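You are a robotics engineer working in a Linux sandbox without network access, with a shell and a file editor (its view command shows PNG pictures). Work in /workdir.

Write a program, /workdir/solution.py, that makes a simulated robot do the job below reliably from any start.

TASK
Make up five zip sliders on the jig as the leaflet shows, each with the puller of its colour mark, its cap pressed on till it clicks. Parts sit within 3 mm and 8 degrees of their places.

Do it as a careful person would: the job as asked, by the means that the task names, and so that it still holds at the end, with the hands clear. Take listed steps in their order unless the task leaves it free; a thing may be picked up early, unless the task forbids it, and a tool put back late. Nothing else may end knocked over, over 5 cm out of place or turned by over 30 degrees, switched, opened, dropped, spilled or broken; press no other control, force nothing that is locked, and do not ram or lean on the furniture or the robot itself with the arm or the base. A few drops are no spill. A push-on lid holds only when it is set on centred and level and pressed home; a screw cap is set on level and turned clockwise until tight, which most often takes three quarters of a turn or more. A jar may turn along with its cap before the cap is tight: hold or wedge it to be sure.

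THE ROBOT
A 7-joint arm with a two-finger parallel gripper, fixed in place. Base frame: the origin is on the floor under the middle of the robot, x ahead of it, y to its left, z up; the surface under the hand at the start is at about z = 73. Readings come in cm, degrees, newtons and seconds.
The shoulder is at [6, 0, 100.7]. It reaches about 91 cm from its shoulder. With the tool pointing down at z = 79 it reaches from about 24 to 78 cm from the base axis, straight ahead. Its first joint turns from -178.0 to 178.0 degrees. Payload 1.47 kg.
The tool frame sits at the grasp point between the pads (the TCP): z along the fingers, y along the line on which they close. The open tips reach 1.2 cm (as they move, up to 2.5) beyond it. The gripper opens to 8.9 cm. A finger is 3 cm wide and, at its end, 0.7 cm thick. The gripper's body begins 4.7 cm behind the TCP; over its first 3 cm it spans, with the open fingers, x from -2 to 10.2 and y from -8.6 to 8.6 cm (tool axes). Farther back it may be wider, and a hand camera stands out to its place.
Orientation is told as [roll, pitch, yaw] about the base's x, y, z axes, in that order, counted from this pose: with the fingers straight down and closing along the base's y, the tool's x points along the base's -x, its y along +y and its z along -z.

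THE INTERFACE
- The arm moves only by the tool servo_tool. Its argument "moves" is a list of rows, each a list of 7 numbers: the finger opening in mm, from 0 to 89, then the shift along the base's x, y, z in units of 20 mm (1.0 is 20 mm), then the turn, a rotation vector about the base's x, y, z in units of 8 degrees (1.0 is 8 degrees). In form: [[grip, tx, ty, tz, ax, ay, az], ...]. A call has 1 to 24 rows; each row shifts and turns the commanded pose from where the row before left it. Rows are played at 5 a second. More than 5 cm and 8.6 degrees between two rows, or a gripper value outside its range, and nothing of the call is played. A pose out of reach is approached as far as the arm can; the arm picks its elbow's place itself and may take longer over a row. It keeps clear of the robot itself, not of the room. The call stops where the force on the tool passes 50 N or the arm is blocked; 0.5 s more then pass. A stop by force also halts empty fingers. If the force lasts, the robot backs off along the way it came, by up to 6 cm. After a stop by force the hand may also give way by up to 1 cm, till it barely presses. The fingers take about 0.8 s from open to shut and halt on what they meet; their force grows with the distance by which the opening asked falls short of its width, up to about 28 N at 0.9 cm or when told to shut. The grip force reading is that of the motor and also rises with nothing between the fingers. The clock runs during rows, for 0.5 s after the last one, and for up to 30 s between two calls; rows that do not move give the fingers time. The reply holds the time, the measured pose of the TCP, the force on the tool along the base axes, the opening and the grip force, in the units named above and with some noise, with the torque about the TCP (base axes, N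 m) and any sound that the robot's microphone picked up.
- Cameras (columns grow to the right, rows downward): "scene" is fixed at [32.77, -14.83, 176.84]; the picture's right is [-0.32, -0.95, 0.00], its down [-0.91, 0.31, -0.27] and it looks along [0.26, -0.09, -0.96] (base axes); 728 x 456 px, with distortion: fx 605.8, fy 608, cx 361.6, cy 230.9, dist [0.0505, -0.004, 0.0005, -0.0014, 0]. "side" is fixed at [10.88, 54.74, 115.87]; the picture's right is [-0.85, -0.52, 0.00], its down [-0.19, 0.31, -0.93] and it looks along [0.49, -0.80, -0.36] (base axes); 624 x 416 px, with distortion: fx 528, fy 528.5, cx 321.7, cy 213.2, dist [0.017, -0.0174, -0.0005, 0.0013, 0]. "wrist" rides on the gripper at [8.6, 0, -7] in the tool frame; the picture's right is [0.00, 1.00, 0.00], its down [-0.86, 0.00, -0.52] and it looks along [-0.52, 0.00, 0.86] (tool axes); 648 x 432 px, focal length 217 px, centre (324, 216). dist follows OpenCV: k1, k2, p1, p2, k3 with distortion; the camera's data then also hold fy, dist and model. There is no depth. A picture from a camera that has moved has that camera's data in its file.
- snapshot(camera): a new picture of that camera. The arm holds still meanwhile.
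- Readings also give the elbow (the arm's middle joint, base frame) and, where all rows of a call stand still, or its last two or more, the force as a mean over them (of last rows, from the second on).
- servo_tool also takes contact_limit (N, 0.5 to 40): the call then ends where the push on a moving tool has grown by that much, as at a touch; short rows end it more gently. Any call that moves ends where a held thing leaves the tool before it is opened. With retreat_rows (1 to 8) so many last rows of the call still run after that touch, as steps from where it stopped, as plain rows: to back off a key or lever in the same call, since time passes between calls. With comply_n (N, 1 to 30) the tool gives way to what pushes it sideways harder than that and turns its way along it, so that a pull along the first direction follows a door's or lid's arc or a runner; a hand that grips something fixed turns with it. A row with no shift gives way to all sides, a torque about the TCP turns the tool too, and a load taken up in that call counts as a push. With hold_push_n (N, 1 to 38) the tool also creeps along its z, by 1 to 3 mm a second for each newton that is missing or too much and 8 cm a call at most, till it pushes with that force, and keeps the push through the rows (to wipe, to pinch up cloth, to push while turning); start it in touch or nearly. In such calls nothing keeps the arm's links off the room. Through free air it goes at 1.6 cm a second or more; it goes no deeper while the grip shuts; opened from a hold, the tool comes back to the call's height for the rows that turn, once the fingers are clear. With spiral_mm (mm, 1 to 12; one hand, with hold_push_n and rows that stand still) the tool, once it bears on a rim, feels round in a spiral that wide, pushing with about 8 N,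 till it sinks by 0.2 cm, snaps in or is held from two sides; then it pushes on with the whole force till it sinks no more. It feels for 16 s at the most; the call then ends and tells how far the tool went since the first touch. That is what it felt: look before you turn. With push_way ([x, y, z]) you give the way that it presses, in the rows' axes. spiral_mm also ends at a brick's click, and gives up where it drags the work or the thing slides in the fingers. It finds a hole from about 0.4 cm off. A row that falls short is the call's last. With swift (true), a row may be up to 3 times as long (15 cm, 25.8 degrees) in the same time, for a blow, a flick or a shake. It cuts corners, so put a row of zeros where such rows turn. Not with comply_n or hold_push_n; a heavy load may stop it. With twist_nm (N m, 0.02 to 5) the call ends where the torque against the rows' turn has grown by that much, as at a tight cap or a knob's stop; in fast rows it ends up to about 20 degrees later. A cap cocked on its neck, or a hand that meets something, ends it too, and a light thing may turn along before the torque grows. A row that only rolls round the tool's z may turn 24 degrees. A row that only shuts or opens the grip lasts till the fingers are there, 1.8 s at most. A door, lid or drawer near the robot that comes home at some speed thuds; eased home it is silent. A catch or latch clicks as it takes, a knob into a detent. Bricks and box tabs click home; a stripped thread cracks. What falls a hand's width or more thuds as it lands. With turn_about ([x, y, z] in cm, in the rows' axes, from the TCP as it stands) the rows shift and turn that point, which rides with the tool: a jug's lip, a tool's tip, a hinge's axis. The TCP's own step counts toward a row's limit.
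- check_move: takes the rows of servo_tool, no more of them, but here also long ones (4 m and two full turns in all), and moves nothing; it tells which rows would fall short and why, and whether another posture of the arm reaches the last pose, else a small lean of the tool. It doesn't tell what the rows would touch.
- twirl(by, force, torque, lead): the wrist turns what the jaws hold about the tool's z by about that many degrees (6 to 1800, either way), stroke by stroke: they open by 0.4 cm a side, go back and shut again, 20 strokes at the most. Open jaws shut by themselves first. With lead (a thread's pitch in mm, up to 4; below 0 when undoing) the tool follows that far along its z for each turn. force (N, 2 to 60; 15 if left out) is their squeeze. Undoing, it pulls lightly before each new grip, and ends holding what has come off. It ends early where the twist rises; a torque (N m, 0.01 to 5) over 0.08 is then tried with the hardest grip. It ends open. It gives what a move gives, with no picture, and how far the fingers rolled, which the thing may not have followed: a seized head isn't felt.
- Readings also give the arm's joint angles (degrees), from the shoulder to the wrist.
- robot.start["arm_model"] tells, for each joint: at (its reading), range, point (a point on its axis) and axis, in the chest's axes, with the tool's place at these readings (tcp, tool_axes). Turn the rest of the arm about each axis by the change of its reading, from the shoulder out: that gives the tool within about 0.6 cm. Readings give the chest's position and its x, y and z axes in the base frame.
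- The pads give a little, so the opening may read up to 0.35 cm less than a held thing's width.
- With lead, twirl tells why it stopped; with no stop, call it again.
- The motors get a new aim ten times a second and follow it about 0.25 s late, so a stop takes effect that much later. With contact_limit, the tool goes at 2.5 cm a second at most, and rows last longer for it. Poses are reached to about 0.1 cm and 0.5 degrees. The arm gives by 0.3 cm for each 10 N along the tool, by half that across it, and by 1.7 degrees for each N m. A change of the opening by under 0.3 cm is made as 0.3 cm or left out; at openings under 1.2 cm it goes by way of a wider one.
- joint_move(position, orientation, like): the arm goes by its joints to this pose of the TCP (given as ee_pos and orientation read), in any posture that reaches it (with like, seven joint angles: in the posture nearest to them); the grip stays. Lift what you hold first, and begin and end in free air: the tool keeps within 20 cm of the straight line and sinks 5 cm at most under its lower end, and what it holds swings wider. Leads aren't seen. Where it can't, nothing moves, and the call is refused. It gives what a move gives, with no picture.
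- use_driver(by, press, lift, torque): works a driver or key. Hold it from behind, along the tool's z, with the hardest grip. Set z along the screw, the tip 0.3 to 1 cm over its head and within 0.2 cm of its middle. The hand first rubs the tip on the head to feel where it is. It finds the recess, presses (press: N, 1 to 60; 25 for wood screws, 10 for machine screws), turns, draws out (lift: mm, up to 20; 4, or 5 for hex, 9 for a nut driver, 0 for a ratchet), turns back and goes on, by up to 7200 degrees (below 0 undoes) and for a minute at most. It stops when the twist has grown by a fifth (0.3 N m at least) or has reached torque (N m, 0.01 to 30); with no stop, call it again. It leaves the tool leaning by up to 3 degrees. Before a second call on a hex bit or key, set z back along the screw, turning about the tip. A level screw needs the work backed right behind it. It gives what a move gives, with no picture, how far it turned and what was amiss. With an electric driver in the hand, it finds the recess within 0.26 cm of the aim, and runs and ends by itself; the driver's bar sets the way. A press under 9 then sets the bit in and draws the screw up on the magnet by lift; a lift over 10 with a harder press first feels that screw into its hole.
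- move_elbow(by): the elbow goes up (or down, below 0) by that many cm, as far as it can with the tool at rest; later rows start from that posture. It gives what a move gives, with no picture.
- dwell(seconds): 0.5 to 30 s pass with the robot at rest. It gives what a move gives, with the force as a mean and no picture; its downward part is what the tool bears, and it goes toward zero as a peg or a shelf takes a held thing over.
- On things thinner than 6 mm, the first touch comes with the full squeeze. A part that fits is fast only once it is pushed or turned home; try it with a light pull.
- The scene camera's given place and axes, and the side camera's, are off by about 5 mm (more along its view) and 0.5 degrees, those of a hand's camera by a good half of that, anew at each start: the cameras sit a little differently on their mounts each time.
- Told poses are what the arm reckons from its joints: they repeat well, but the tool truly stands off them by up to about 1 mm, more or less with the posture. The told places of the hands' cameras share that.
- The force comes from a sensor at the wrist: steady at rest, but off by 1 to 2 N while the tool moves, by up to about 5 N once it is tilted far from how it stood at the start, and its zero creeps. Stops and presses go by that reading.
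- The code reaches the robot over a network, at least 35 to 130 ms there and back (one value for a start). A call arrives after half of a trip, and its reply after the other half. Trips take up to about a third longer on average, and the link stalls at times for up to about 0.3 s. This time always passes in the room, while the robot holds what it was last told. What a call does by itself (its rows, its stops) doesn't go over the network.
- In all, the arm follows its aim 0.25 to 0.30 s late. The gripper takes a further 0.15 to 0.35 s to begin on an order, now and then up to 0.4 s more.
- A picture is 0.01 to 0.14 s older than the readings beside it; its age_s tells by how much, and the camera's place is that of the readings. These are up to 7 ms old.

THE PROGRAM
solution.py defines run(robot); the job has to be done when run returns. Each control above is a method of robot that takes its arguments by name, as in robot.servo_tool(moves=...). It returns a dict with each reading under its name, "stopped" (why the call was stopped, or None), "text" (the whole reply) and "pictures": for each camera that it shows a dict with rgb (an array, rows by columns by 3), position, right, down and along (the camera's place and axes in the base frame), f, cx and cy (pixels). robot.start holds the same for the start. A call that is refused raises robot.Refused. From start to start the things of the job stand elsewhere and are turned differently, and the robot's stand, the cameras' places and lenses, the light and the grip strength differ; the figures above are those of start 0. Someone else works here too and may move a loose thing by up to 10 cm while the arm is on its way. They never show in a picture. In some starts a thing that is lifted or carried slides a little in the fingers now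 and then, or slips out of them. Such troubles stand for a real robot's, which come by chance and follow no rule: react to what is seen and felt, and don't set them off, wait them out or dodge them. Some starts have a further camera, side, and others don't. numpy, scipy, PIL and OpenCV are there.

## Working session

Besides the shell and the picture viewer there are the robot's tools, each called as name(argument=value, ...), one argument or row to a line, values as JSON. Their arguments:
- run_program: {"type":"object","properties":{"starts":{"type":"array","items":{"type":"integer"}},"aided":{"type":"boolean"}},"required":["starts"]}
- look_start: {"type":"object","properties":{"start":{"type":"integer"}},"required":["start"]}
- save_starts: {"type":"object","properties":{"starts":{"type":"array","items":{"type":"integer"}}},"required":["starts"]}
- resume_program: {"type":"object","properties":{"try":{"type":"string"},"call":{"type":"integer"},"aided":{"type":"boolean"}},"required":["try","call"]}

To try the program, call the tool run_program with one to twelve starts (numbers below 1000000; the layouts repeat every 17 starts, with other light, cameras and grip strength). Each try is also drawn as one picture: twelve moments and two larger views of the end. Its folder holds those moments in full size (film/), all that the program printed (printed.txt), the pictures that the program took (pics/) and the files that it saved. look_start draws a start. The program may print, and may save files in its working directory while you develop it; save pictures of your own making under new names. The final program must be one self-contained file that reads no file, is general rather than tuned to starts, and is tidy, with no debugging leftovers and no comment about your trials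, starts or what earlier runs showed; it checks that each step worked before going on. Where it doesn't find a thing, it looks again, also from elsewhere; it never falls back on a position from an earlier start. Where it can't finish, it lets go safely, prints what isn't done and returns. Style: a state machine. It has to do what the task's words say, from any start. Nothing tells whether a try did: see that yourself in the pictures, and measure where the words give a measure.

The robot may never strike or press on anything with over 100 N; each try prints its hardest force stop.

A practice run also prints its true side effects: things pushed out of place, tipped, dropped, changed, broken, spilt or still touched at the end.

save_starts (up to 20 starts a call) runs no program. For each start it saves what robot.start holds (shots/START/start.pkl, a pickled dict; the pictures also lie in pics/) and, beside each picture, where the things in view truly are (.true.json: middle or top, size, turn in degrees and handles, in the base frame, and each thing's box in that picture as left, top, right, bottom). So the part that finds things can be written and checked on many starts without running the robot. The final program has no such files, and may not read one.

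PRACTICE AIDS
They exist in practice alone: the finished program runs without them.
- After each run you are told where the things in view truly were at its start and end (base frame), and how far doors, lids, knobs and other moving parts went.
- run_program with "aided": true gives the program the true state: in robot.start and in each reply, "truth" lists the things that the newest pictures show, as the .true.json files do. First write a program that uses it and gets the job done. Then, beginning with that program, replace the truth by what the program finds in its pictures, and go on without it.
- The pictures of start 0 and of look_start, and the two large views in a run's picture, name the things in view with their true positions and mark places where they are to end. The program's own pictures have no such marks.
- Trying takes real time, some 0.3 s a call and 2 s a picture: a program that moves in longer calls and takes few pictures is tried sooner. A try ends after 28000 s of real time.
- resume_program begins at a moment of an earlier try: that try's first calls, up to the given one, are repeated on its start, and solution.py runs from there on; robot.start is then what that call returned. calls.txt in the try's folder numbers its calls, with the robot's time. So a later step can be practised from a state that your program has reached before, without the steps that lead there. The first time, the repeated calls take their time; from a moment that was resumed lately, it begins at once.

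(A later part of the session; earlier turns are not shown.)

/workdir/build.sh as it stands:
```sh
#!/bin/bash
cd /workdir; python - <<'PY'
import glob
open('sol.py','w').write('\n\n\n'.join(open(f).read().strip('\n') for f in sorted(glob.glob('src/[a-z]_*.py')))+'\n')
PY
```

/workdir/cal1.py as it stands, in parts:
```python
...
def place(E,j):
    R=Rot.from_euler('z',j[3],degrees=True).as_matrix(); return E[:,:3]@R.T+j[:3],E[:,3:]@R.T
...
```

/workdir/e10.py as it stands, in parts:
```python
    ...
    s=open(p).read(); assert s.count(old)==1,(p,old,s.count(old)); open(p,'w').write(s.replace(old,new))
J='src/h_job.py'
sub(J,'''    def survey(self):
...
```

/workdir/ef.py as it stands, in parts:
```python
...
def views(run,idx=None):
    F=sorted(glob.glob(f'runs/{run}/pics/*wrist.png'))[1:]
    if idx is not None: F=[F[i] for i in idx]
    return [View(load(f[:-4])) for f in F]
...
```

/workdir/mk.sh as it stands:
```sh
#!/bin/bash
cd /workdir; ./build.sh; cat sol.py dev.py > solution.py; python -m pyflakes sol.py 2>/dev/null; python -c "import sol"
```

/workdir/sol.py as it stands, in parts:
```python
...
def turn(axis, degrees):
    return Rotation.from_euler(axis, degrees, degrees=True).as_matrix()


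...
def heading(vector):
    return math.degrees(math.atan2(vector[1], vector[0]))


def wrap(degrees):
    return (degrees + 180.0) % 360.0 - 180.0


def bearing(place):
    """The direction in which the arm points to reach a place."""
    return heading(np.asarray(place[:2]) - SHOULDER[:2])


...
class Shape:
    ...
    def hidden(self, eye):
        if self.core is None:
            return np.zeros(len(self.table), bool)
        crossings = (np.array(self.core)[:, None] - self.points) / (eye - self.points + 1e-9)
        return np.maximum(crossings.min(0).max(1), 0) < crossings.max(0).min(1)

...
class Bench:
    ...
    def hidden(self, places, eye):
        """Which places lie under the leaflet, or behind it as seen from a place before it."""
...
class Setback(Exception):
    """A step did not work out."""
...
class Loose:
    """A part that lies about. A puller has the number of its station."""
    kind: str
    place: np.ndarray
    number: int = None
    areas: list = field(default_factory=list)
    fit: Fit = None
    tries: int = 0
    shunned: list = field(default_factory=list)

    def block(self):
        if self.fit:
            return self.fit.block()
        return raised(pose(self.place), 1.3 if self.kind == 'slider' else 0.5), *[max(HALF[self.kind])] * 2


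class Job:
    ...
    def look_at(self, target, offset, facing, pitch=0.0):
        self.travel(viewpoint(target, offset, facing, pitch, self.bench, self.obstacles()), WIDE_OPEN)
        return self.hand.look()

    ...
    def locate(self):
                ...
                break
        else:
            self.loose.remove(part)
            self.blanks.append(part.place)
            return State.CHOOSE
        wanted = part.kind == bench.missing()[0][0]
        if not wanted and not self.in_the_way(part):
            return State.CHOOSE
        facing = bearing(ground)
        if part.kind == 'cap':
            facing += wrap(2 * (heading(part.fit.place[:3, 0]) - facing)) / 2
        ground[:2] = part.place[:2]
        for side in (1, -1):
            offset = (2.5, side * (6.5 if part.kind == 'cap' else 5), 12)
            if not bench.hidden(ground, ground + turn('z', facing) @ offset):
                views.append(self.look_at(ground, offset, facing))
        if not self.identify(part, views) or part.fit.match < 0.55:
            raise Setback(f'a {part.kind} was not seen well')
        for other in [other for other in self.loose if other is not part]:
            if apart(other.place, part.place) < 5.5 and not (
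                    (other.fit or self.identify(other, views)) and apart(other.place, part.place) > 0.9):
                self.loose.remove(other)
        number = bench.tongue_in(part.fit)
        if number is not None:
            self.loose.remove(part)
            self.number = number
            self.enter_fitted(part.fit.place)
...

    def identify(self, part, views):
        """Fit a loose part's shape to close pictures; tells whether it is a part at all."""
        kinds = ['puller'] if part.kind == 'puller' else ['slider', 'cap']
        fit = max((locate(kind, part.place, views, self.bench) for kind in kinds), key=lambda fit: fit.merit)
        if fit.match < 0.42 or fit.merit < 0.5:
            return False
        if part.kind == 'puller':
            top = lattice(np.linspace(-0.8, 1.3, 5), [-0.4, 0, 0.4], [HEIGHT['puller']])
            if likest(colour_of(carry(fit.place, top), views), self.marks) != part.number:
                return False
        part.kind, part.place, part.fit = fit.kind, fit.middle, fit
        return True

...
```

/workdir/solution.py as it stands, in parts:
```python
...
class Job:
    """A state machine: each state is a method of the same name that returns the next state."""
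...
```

```bash
cd /workdir; cat src/b_shapes.py
```

```text
# ---------------------------------------------------------------- shapes

def rounded(half_x, half_y, radius, z, x=0.0, y=0.0):
    """A rectangle with rounded corners, anticlockwise."""
    ring = []
    for k, (sx, sy) in enumerate(((1, 1), (-1, 1), (-1, -1), (1, -1))):
        for a in np.radians(90 * k + np.array([0, 45, 90] if radius else [0])):
            ring.append((x + sx * (half_x - radius) + radius * math.cos(a),
                         y + sy * (half_y - radius) + radius * math.sin(a), z))
    return np.array(ring)


def mirrored(half, z, y=0.0):
    """A closed outline from its left half, given front to rear."""
    return np.array([(a, y + b, z) for a, b in half] + [(a, y - b, z) for a, b in half[::-1]])


class Shape:
    """Points along a thing's edges, with the normals of the faces to their left and right.

    A shiny edge shows where just one of its faces mirrors the ceiling. A plain edge shows as
    any change of colour while its left face is in view. The core is a box within the thing,
    given by two corners, that hides the edges behind it.
    """

    def __init__(self, spacing, core=None):
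        self.spacing, self.core = spacing, core
        self.table = np.zeros((0, 15))

    points = property(lambda self: self.table[:, 0:3])
    along = property(lambda self: self.table[:, 3:6])
    left = property(lambda self: self.table[:, 6:9])
    right = property(lambda self: self.table[:, 9:12])
    length = property(lambda self: self.table[:, 12])
    shiny = property(lambda self: self.table[:, 13])
    plain = property(lambda self: self.table[:, 14])

    def hidden(self, eye):
        if self.core is None:
            return np.zeros(len(self.table), bool)
        crossings = (np.array(self.core)[:, None] - self.points) / (eye - self.points + 1e-9)
        return np.maximum(crossings.min(0).max(1), 0) < crossings.max(0).min(1)

    def edge(self, a, b, left=UP, right=None, shiny=0.0, plain=0.0, trim=0.0):
        a, b = np.asarray(a, float), np.asarray(b, float)
        way, length = unit(b - a), np.linalg.norm(b - a) - 2 * trim
        count = max(1, round(length / self.spacing))
        right = -np.asarray(left) if right is None else right
        rows = [[*(a + way * (trim + length * (k + 0.5) / count)), *way, *left, *right,
                 length / count, shiny, plain] for k in range(count)]
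        self.table = np.vstack([self.table, rows])

    def outline(self, ring, face=UP, walled=False, **kind):
        for a, b in zip(ring, np.roll(ring, -1, 0)):
            self.edge(a, b, face, unit(np.cross(b - a, face)) if walled else None, **kind)

    def body(self, bottom, top, **kind):
        """A convex-walled body between two rings with equally many corners."""
        walls = unit(np.cross(np.roll(bottom, -1, 0) - bottom, top - bottom))
        for k in range(len(bottom)):
            self.edge(bottom[k - 1], bottom[k], walls[k - 1], -UP, **kind)
            self.edge(bottom[k], top[k], walls[k - 1], walls[k], **kind)
            self.edge(top[k - 1], top[k], UP, walls[k - 1], **kind)


def jig_shape():
    shape = Shape(0.45)
    tongue = [(1.1, TONGUE_HALF, TONGUE_HEIGHT), (-0.23, TONGUE_HALF, TONGUE_HEIGHT),
              (TONGUE_TIP, 0.43, 0.55)]
    for y in STATION_Y:
        shape.outline(rounded((MARK_X[1] - MARK_X[0]) / 2, MARK_HALF, 0, 0, np.mean(MARK_X), y),
                      plain=1.0, trim=0.2)
        rim = np.array(tongue + [(a, -b, c) for a, b, c in tongue[::-1]]) + (0, y, 0)
        for a, b in zip(rim, rim[1:]):
            shape.edge(a, b, plain=1.0, trim=0.08)
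    shape.outline(rounded(*PLATE_HALF, 0, 0), walled=True, plain=0.3, trim=0.5)
    return shape


def board_shape():
    shape = Shape(1.5)
    shape.outline(rounded(*BOARD_HALF, 0, 0), walled=True, plain=1.0, trim=0.5)
    return shape


def leaflet_shape():
    shape = Shape(1.0)
    corners = [(10 / LEAFLET_SLOPE, LEAFLET_HALF, 10), (0, LEAFLET_HALF, 0),
               (0, -LEAFLET_HALF, 0), (10 / LEAFLET_SLOPE, -LEAFLET_HALF, 10)]
    for a, b in zip(corners, corners[1:]):
        shape.edge(a, b, unit((-LEAFLET_SLOPE, 0, 1)), plain=1.0, trim=0.5)
    return shape


def slider_shape():
    shape = Shape(0.25, core=((-1.3, -0.92, 0.05), (1.55, 0.92, 0.95)))
    half = [(HALF['slider'][0], 0.95), (0.5, 0.95), (-0.32, 1.25), (-0.8, 1.25), (-1.36, 0.98),
            (-HALF['slider'][0], 0.3)]
    shape.body(mirrored(half, 0.0), mirrored(half, HEIGHT['slider']), shiny=1.0)
    for x in LUG_X:
        shape.outline(rounded(0.17, 0.16, 0, LUG_TOP, x), plain=0.5)
        shape.body(rounded(0.25, 0.24, 0, HEIGHT['slider'], x), rounded(0.23, 0.22, 0, LUG_TOP, x), shiny=0.5)
    return shape


def puller_shape():
    shape = Shape(0.25)
    shape.outline(rounded(*HALF['puller'], 0.4, HEIGHT['puller']), walled=True, plain=1.0)
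    foot = rounded(*HALF['puller'], 0.4, 0.0)
    for a, b in zip(foot, np.roll(foot, -1, 0)):
        shape.edge(a, b, unit(np.cross(b - a, UP)), -UP, plain=0.8)
    shape.outline(rounded(0.5, 0.45, 0, HEIGHT['puller'], WINDOW_X)[::-1], walled=True, plain=1.5)
    shape.outline(rounded(0.28, 0.28, 0.27, HEIGHT['puller'], HOLE_X)[::-1], walled=True, plain=1.0)
    return shape


def cap_shape():
    shape = Shape(0.2)
    shape.body(rounded(*HALF['cap'], 0, 0.0), rounded(1.19, 0.46, 0, HEIGHT['cap']), shiny=1.0, trim=0.12)
    shape.outline(rounded(0.99, 0.33, 0, 0.0), face=-UP, plain=1.0, trim=0.05)
    return shape


JIG, BOARD, LEAFLET = jig_shape(), board_shape(), leaflet_shape()
SHAPES = {'slider': slider_shape(), 'puller': puller_shape(), 'cap': cap_shape()}
BODIES = {kind: np.vstack([shape.points, shape.points * (1, 1, 0)]) for kind, shape in SHAPES.items()}
```

```bash
cd /workdir; cat > e13.py <<'EOF'
def sub(p,old,new):
    s=open(p).read(); assert s.count(old)==1,(p,old,s.count(old)); open(p,'w').write(s.replace(old,new))
J='src/h_job.py'
sub(J,'''    tries: int = 0
''','''    tries: int = 0
    looks: int = 0
''')
sub(J,'''        facing = bearing(ground)
        if part.kind == 'cap':
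            facing += wrap(2 * (heading(part.fit.place[:3, 0]) - facing)) / 2
        ground[:2] = part.place[:2]
        for side in (1, -1):
            offset = (2.5, side * (6.5 if part.kind == 'cap' else 5), 12)
            if not bench.hidden(ground, ground + turn('z', facing) @ offset):
                views.append(self.look_at(ground, offset, facing))
        if not self.identify(part, views) or part.fit.match < 0.55:
            raise Setback(f'a {part.kind} was not seen well')
''','''        views += self.side_views(part, np.r_[part.place[:2], ground[2]])
        if not self.identify(part, views) or part.fit.match < 0.59 - 0.04 * part.looks:
            raise Setback(f'a {part.kind} was not seen well')
        part.looks = 0
''')
sub(J,'''    def identify(self, part, views):
''','''    def side_views(self, part, ground):
        """Pictures from both sides of a part, from other angles as long as it is not seen well."""
        facing = bearing(ground)
        if part.kind == 'cap':
            facing += wrap(2 * (heading(part.fit.place[:3, 0]) - facing)) / 2
        facing += (0, 20, -20)[part.looks % 3]
        part.looks += 1
        offsets = [(2.5, side * (6.5 if part.kind == 'cap' else 5), 12) for side in (1, -1)]
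        return [self.look_at(ground, offset, facing) for offset in offsets
                if not self.bench.hidden(ground, ground + turn('z', facing) @ offset)]

    def identify(self, part, views):
''')
EOF
python e13.py; ./mk.sh; awk 'length>110' sol.py
```

```text
(no output)
```

run_program(
  starts=[138,155,172],
)

```text
start 138: the program ran to its end; ended at 958 s after 649 calls; force stops 0; side effects: none; picture: runs/037_start138/film.png
truly, at the start (base frame, cm): zip slider middle [70.4, 12.1, 74.8], turned 39.0 degrees; red enamel puller middle [52.7, -38.9, 74.8], turned -87.0 degrees; zip slider middle [59.6, 18.5, 74.8], turned 99.0 degrees; yellow enamel puller middle [63.7, -33.5, 74.8], turned -91.0 degrees; zip slider middle [69.2, 20.2, 74.8], turned -68.0 degrees; green enamel puller middle [52.7, -44.9, 74.8], turned -88.0 degrees; zip slider middle [46.5, -13.9, 74.6], turned 41.0 degrees; blue enamel puller middle [52.7, -33.0, 74.8], turned -90.0 degrees; zip slider middle [62.9, 11.9, 74.8], turned 13.0 degrees; orange enamel puller middle [63.7, -40.4, 74.8], turned -88.0 degrees; slider cap middle [71.7, -0.9, 74.3], turned 134.0 degrees; slider cap middle [45.9, 24.3, 73.5], turned -163.0 degrees; slider cap middle [52.5, 20.6, 74.3], turned -90.0 degrees; slider cap middle [73.6, 6.8, 74.1], turned 122.0 degrees; slider cap middle [53.6, 14.0, 74.3], turned 8.0 degrees
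truly, at the end (base frame, cm): zip slider middle [59.1, -18.2, 75.6], turned -90.0 degrees; red enamel puller middle [61.5, -1.3, 75.9], turned -89.0 degrees; zip slider middle [59.1, -1.4, 75.6], turned -90.0 degrees; yellow enamel puller middle [61.5, -6.9, 75.9], turned -90.0 degrees; zip slider middle [59.1, -23.7, 75.6], turned -91.0 degrees; green enamel puller middle [61.6, -12.6, 75.9], turned -89.0 degrees; zip slider middle [59.1, -7.0, 75.6], turned -90.0 degrees; blue enamel puller middle [61.6, -18.2, 75.9], turned -90.0 degrees; zip slider middle [59.1, -12.6, 75.6], turned -90.0 degrees; orange enamel puller middle [61.6, -23.7, 75.9], turned -91.0 degrees; slider cap middle [59.2, -1.4, 76.6], turned -92.0 degrees; slider cap middle [59.2, -23.7, 76.6], turned 88.0 degrees; slider cap middle [59.2, -18.2, 76.6], turned -92.0 degrees; slider cap middle [59.2, -12.6, 76.6], turned 90.0 degrees; slider cap middle [59.2, -7.0, 76.6], turned -90.0 degrees; slider jig middle [59.4, -12.5, 74.8], turned -90.0 degrees
t=958 pics=113 said=1 |  || All five zip sliders are made up.

start 155: the program ran to its end; ended at 919 s after 610 calls; force stops 0; side effects: none; picture: runs/037_start155/film.png
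truly, at the start (base frame, cm): zip slider middle [70.4, 12.1, 74.8], turned 39.0 degrees; red enamel puller middle [52.7, -38.9, 74.8], turned -87.0 degrees; zip slider middle [59.6, 18.5, 74.8], turned 99.0 degrees; yellow enamel puller middle [63.7, -33.5, 74.8], turned -91.0 degrees; zip slider middle [69.2, 20.2, 74.8], turned -68.0 degrees; green enamel puller middle [52.7, -44.9, 74.8], turned -88.0 degrees; zip slider middle [46.5, -13.9, 74.6], turned 41.0 degrees; blue enamel puller middle [52.7, -33.0, 74.8], turned -90.0 degrees; zip slider middle [62.9, 11.9, 74.8], turned 13.0 degrees; orange enamel puller middle [63.7, -40.4, 74.8], turned -88.0 degrees; slider cap middle [71.7, -0.9, 74.3], turned 134.0 degrees; slider cap middle [45.9, 24.3, 73.5], turned -163.0 degrees; slider cap middle [52.5, 20.6, 74.3], turned -90.0 degrees; slider cap middle [73.6, 6.8, 74.1], turned 122.0 degrees; slider cap middle [53.6, 14.0, 74.3], turned 8.0 degrees; slider jig middle [59.3, -12.5, 74.8], turned -90.0 degrees
truly, at the end (base frame, cm): zip slider middle [59.1, -18.1, 75.6], turned -90.0 degrees; red enamel puller middle [61.5, -1.2, 75.9], turned -90.0 degrees; zip slider middle [59.1, -1.3, 75.6], turned -91.0 degrees; yellow enamel puller middle [61.5, -7.0, 75.9], turned -90.0 degrees; zip slider middle [59.1, -23.7, 75.6], turned -90.0 degrees; green enamel puller middle [61.5, -12.5, 75.9], turned -90.0 degrees; zip slider middle [59.1, -6.9, 75.6], turned -90.0 degrees; blue enamel puller middle [61.5, -18.1, 75.9], turned -90.0 degrees; zip slider middle [59.1, -12.5, 75.6], turned -90.0 degrees; orange enamel puller middle [61.6, -23.7, 75.9], turned -90.0 degrees; slider cap middle [59.2, -1.3, 76.6], turned -90.0 degrees; slider cap middle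 [59.2, -23.7, 76.6], turned 90.0 degrees; slider cap middle [59.2, -18.1, 76.6], turned -89.0 degrees; slider cap middle [59.2, -12.5, 76.6], turned 90.0 degrees; slider cap middle [59.2, -6.9, 76.6], turned -90.0 degrees; slider jig middle [59.4, -12.5, 74.8], turned -90.0 degrees
t=919 pics=111 said=1 |  || All five zip sliders are made up.

start 172: the program ran to its end; ended at 986 s after 659 calls; force stops 0; side effects: none; picture: runs/037_start172/film.png
truly, at the start (base frame, cm): zip slider middle [70.4, 12.1, 74.8], turned 39.0 degrees; red enamel puller middle [52.7, -38.9, 74.8], turned -87.0 degrees; zip slider middle [59.6, 18.5, 74.8], turned 99.0 degrees; yellow enamel puller middle [63.7, -33.5, 74.8], turned -91.0 degrees; zip slider middle [69.2, 20.2, 74.8], turned -68.0 degrees; green enamel puller middle [52.7, -44.9, 74.8], turned -88.0 degrees; zip slider middle [46.5, -13.9, 74.6], turned 41.0 degrees; blue enamel puller middle [52.7, -33.0, 74.8], turned -90.0 degrees; zip slider middle [62.9, 11.9, 74.8], turned 13.0 degrees; orange enamel puller middle [63.7, -40.4, 74.8], turned -88.0 degrees; slider cap middle [71.7, -0.9, 74.3], turned 134.0 degrees; slider cap middle [45.9, 24.3, 73.5], turned -163.0 degrees; slider cap middle [52.5, 20.6, 74.3], turned -90.0 degrees; slider cap middle [73.6, 6.8, 74.1], turned 122.0 degrees; slider cap middle [53.6, 14.0, 74.3], turned 8.0 degrees; slider jig middle [59.3, -12.5, 74.8], turned -90.0 degrees
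truly, at the end (base frame, cm): zip slider middle [59.1, -18.1, 75.6], turned -90.0 degrees; red enamel puller middle [61.6, -1.3, 75.9], turned -90.0 degrees; zip slider middle [59.1, -1.3, 75.6], turned -90.0 degrees; yellow enamel puller middle [61.5, -6.9, 75.9], turned -89.0 degrees; zip slider middle [59.1, -23.7, 75.6], turned -90.0 degrees; green enamel puller middle [61.5, -12.6, 75.9], turned -90.0 degrees; zip slider middle [59.1, -6.9, 75.6], turned -90.0 degrees; blue enamel puller middle [61.5, -18.0, 75.9], turned -90.0 degrees; zip slider middle [59.1, -12.6, 75.6], turned -89.0 degrees; orange enamel puller middle [61.5, -23.7, 75.9], turned -91.0 degrees; slider cap middle [59.2, -1.3, 76.6], turned -90.0 degrees; slider cap middle [59.2, -23.7, 76.6], turned 90.0 degrees; slider cap middle [59.2, -18.1, 76.6], turned -91.0 degrees; slider cap middle [59.2, -12.6, 76.6], turned 90.0 degrees; slider cap middle [59.2, -6.9, 76.6], turned -90.0 degrees; slider jig middle [59.4, -12.5, 74.8], turned -90.0 degrees
t=986 pics=122 said=3 |  || All five zip sliders are made up.
```

```bash
cd /workdir; grep -h "PLAN cap" runs/037*/log.txt | grep "roll True" | cut -c1-120; ./mk.sh; cat >> solution.py <<'EOF'
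_sv=Job.side_views; _n=[0]
def _forced(self,part,ground):
    _n[0]+=1
    if part.looks==0: part.looks=1+_n[0]%2
    return _sv(self,part,ground)
Job.side_views=_forced
EOF
```

```text
  PLAN cap flat True tilt 0 match 0.61 -> SET_DOWN roll True width 2.4 open 3.7 facing 167 lean 4 at [51.79 20.4  76.52]
  PLAN cap flat True tilt 0 match 0.59 -> SET_DOWN roll True width 2.4 open 3.7 facing 165 lean 4 at [51.75 20.36 76.61]
  PLAN cap flat True tilt 0 match 0.60 -> SET_DOWN roll True width 2.4 open 3.7 facing 151 lean 4 at [51.85 20.62 76.59]
```

run_program(
  starts=[138,137,134],
)

```text
start 138: the program ran to its end; ended at 949 s after 635 calls; force stops 0; side effects: none; picture: runs/038_start138/film.png
truly, at the start (base frame, cm): zip slider middle [70.4, 12.1, 74.8], turned 39.0 degrees; red enamel puller middle [52.7, -38.9, 74.8], turned -87.0 degrees; zip slider middle [59.6, 18.5, 74.8], turned 99.0 degrees; yellow enamel puller middle [63.7, -33.5, 74.8], turned -91.0 degrees; zip slider middle [69.2, 20.2, 74.8], turned -68.0 degrees; green enamel puller middle [52.7, -44.9, 74.8], turned -88.0 degrees; zip slider middle [46.5, -13.9, 74.6], turned 41.0 degrees; blue enamel puller middle [52.7, -33.0, 74.8], turned -90.0 degrees; zip slider middle [62.9, 11.9, 74.8], turned 13.0 degrees; orange enamel puller middle [63.7, -40.4, 74.8], turned -88.0 degrees; slider cap middle [71.7, -0.9, 74.3], turned 134.0 degrees; slider cap middle [45.9, 24.3, 73.5], turned -163.0 degrees; slider cap middle [52.5, 20.6, 74.3], turned -90.0 degrees; slider cap middle [73.6, 6.8, 74.1], turned 122.0 degrees; slider cap middle [53.6, 14.0, 74.3], turned 8.0 degrees
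truly, at the end (base frame, cm): zip slider middle [59.1, -18.2, 75.6], turned -90.0 degrees; red enamel puller middle [61.6, -1.2, 75.9], turned -90.0 degrees; zip slider middle [59.1, -1.4, 75.6], turned -90.0 degrees; yellow enamel puller middle [61.6, -6.9, 75.9], turned -90.0 degrees; zip slider middle [59.1, -23.7, 75.6], turned -90.0 degrees; green enamel puller middle [61.6, -12.6, 75.9], turned -90.0 degrees; zip slider middle [59.1, -6.9, 75.6], turned -90.0 degrees; blue enamel puller middle [61.7, -18.2, 75.9], turned -90.0 degrees; zip slider middle [59.1, -12.5, 75.6], turned -90.0 degrees; orange enamel puller middle [61.6, -23.7, 75.9], turned -90.0 degrees; slider cap middle [59.2, -1.4, 76.6], turned 89.0 degrees; slider cap middle [59.2, -23.7, 76.6], turned 88.0 degrees; slider cap middle [59.2, -18.2, 76.6], turned -90.0 degrees; slider cap middle [59.2, -12.5, 76.6], turned 90.0 degrees; slider cap middle [59.2, -6.9, 76.6], turned 89.0 degrees; slider jig middle [59.4, -12.5, 74.8], turned -90.0 degrees
t=949 pics=113 said=1 |  || All five zip sliders are made up.

start 137: the program ran to its end; ended at 1005 s after 683 calls; force stops 0; side effects: none; picture: runs/038_start137/film.png
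truly, at the start (base frame, cm): zip slider middle [62.3, 34.1, 74.8], turned -44.0 degrees; red enamel puller middle [57.7, -23.9, 74.8], turned -87.0 degrees; zip slider middle [65.2, 40.7, 74.5], turned -176.0 degrees; yellow enamel puller middle [68.7, -18.5, 74.8], turned -91.0 degrees; zip slider middle [51.4, 9.4, 74.6], turned -108.0 degrees; green enamel puller middle [57.7, -29.9, 74.8], turned -88.0 degrees; zip slider middle [56.3, 24.3, 74.8], turned -66.0 degrees; blue enamel puller middle [57.7, -18.0, 74.8], turned -90.0 degrees; zip slider middle [54.2, 37.2, 74.8], turned 72.0 degrees; orange enamel puller middle [68.7, -25.4, 74.8], turned -88.0 degrees; slider cap middle [67.5, 19.8, 74.3], turned -24.0 degrees; slider cap middle [71.4, 39.7, 74.3], turned 144.0 degrees; slider cap middle [55.0, 30.5, 74.3], turned 135.0 degrees; slider cap middle [77.1, 19.4, 74.3], turned 172.0 degrees; slider cap middle [70.5, 26.1, 74.3], turned -37.0 degrees; slider jig middle [64.3, 2.5, 74.8], turned -90.0 degrees
truly, at the end (base frame, cm): zip slider middle [64.1, 2.6, 75.6], turned -91.0 degrees; red enamel puller middle [66.5, 13.8, 75.9], turned -90.0 degrees; zip slider middle [64.1, -3.1, 75.6], turned -89.0 degrees; yellow enamel puller middle [66.5, 8.1, 75.9], turned -90.0 degrees; zip slider middle [64.1, 8.1, 75.6], turned -90.0 degrees; green enamel puller middle [66.5, 2.7, 75.9], turned -90.0 degrees; zip slider middle [64.1, -8.7, 75.6], turned -90.0 degrees; blue enamel puller middle [66.5, -3.1, 75.9], turned -91.0 degrees; zip slider middle [64.1, 13.8, 75.6], turned -90.0 degrees; orange enamel puller middle [66.5, -8.7, 75.9], turned -90.0 degrees; slider cap middle [64.2, 13.8, 76.6], turned -90.0 degrees; slider cap middle [64.2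, -8.7, 76.6], turned 89.0 degrees; slider cap middle [64.2, -3.1, 76.6], turned 89.0 degrees; slider cap middle [64.2, 2.6, 76.6], turned 90.0 degrees; slider cap middle [64.2, 8.1, 76.6], turned -90.0 degrees; slider jig middle [64.4, 2.5, 74.8], turned -90.0 degrees
t=1005 pics=126 said=4 |  || All five zip sliders are made up.

start 134: the program ran to its end; ended at 991 s after 647 calls; force stops 0; side effects: none; picture: runs/038_start134/film.png
truly, at the start (base frame, cm): zip slider middle [52.2, -1.5, 74.8], turned 60.0 degrees; red enamel puller middle [57.7, -28.9, 74.8], turned -87.0 degrees; zip slider middle [51.4, 35.6, 74.4], turned 138.0 degrees; yellow enamel puller middle [68.7, -23.5, 74.8], turned -91.0 degrees; zip slider middle [68.5, 20.4, 74.8], turned 2.0 degrees; green enamel puller middle [57.7, -34.9, 74.8], turned -88.0 degrees; zip slider middle [51.5, 18.3, 74.6], turned 121.0 degrees; blue enamel puller middle [57.7, -23.0, 74.8], turned -90.0 degrees; zip slider middle [62.3, 27.6, 74.8], turned -168.0 degrees; orange enamel puller middle [68.7, -30.4, 74.8], turned -88.0 degrees; slider cap middle [75.2, 13.1, 74.3], turned -93.0 degrees; slider cap middle [73.9, 19.9, 74.3], turned 76.0 degrees; slider cap middle [52.4, 12.1, 74.3], turned -34.0 degrees; slider cap middle [73.7, -10.1, 74.3], turned 136.0 degrees; slider cap middle [67.6, 36.9, 73.4], turned -76.0 degrees; slider jig middle [64.3, -2.5, 74.8], turned -90.0 degrees
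truly, at the end (base frame, cm): zip slider middle [64.1, 3.1, 75.6], turned -91.0 degrees; red enamel puller middle [66.4, 8.8, 75.9], turned -90.0 degrees; zip slider middle [64.1, -13.7, 75.6], turned -90.0 degrees; yellow enamel puller middle [66.5, 3.1, 75.9], turned -90.0 degrees; zip slider middle [64.1, -2.5, 75.6], turned -89.0 degrees; green enamel puller middle [66.5, -2.5, 75.9], turned -90.0 degrees; zip slider middle [64.1, -8.1, 75.6], turned -89.0 degrees; blue enamel puller middle [66.5, -8.1, 75.9], turned -90.0 degrees; zip slider middle [64.1, 8.7, 75.6], turned -90.0 degrees; orange enamel puller middle [66.5, -13.8, 75.9], turned -90.0 degrees; slider cap middle [64.2, -2.5, 76.6], turned 89.0 degrees; slider cap middle [64.2, -8.1, 76.6], turned 90.0 degrees; slider cap middle [64.2, 3.1, 76.6], turned -91.0 degrees; slider cap middle [64.2, 8.7, 76.6], turned 89.0 degrees; slider cap middle [64.2, -13.7, 76.6], turned 89.0 degrees; slider jig middle [64.4, -2.5, 74.8], turned -90.0 degrees
t=991 pics=122 said=3 |  || All five zip sliders are made up.
```

```bash
cd /workdir; ./build.sh; cp sol.py solution.py; cp sol.py sol_v4.py; python -c "import solution"; awk 'length>110' solution.py; grep -c "development only" solution.py; tail -5 solution.py
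```

```text
0
        print('Not done: ' + '; '.join(undone) if undone else 'All five zip sliders are made up.')


def run(robot):
    Job(robot).run()
```

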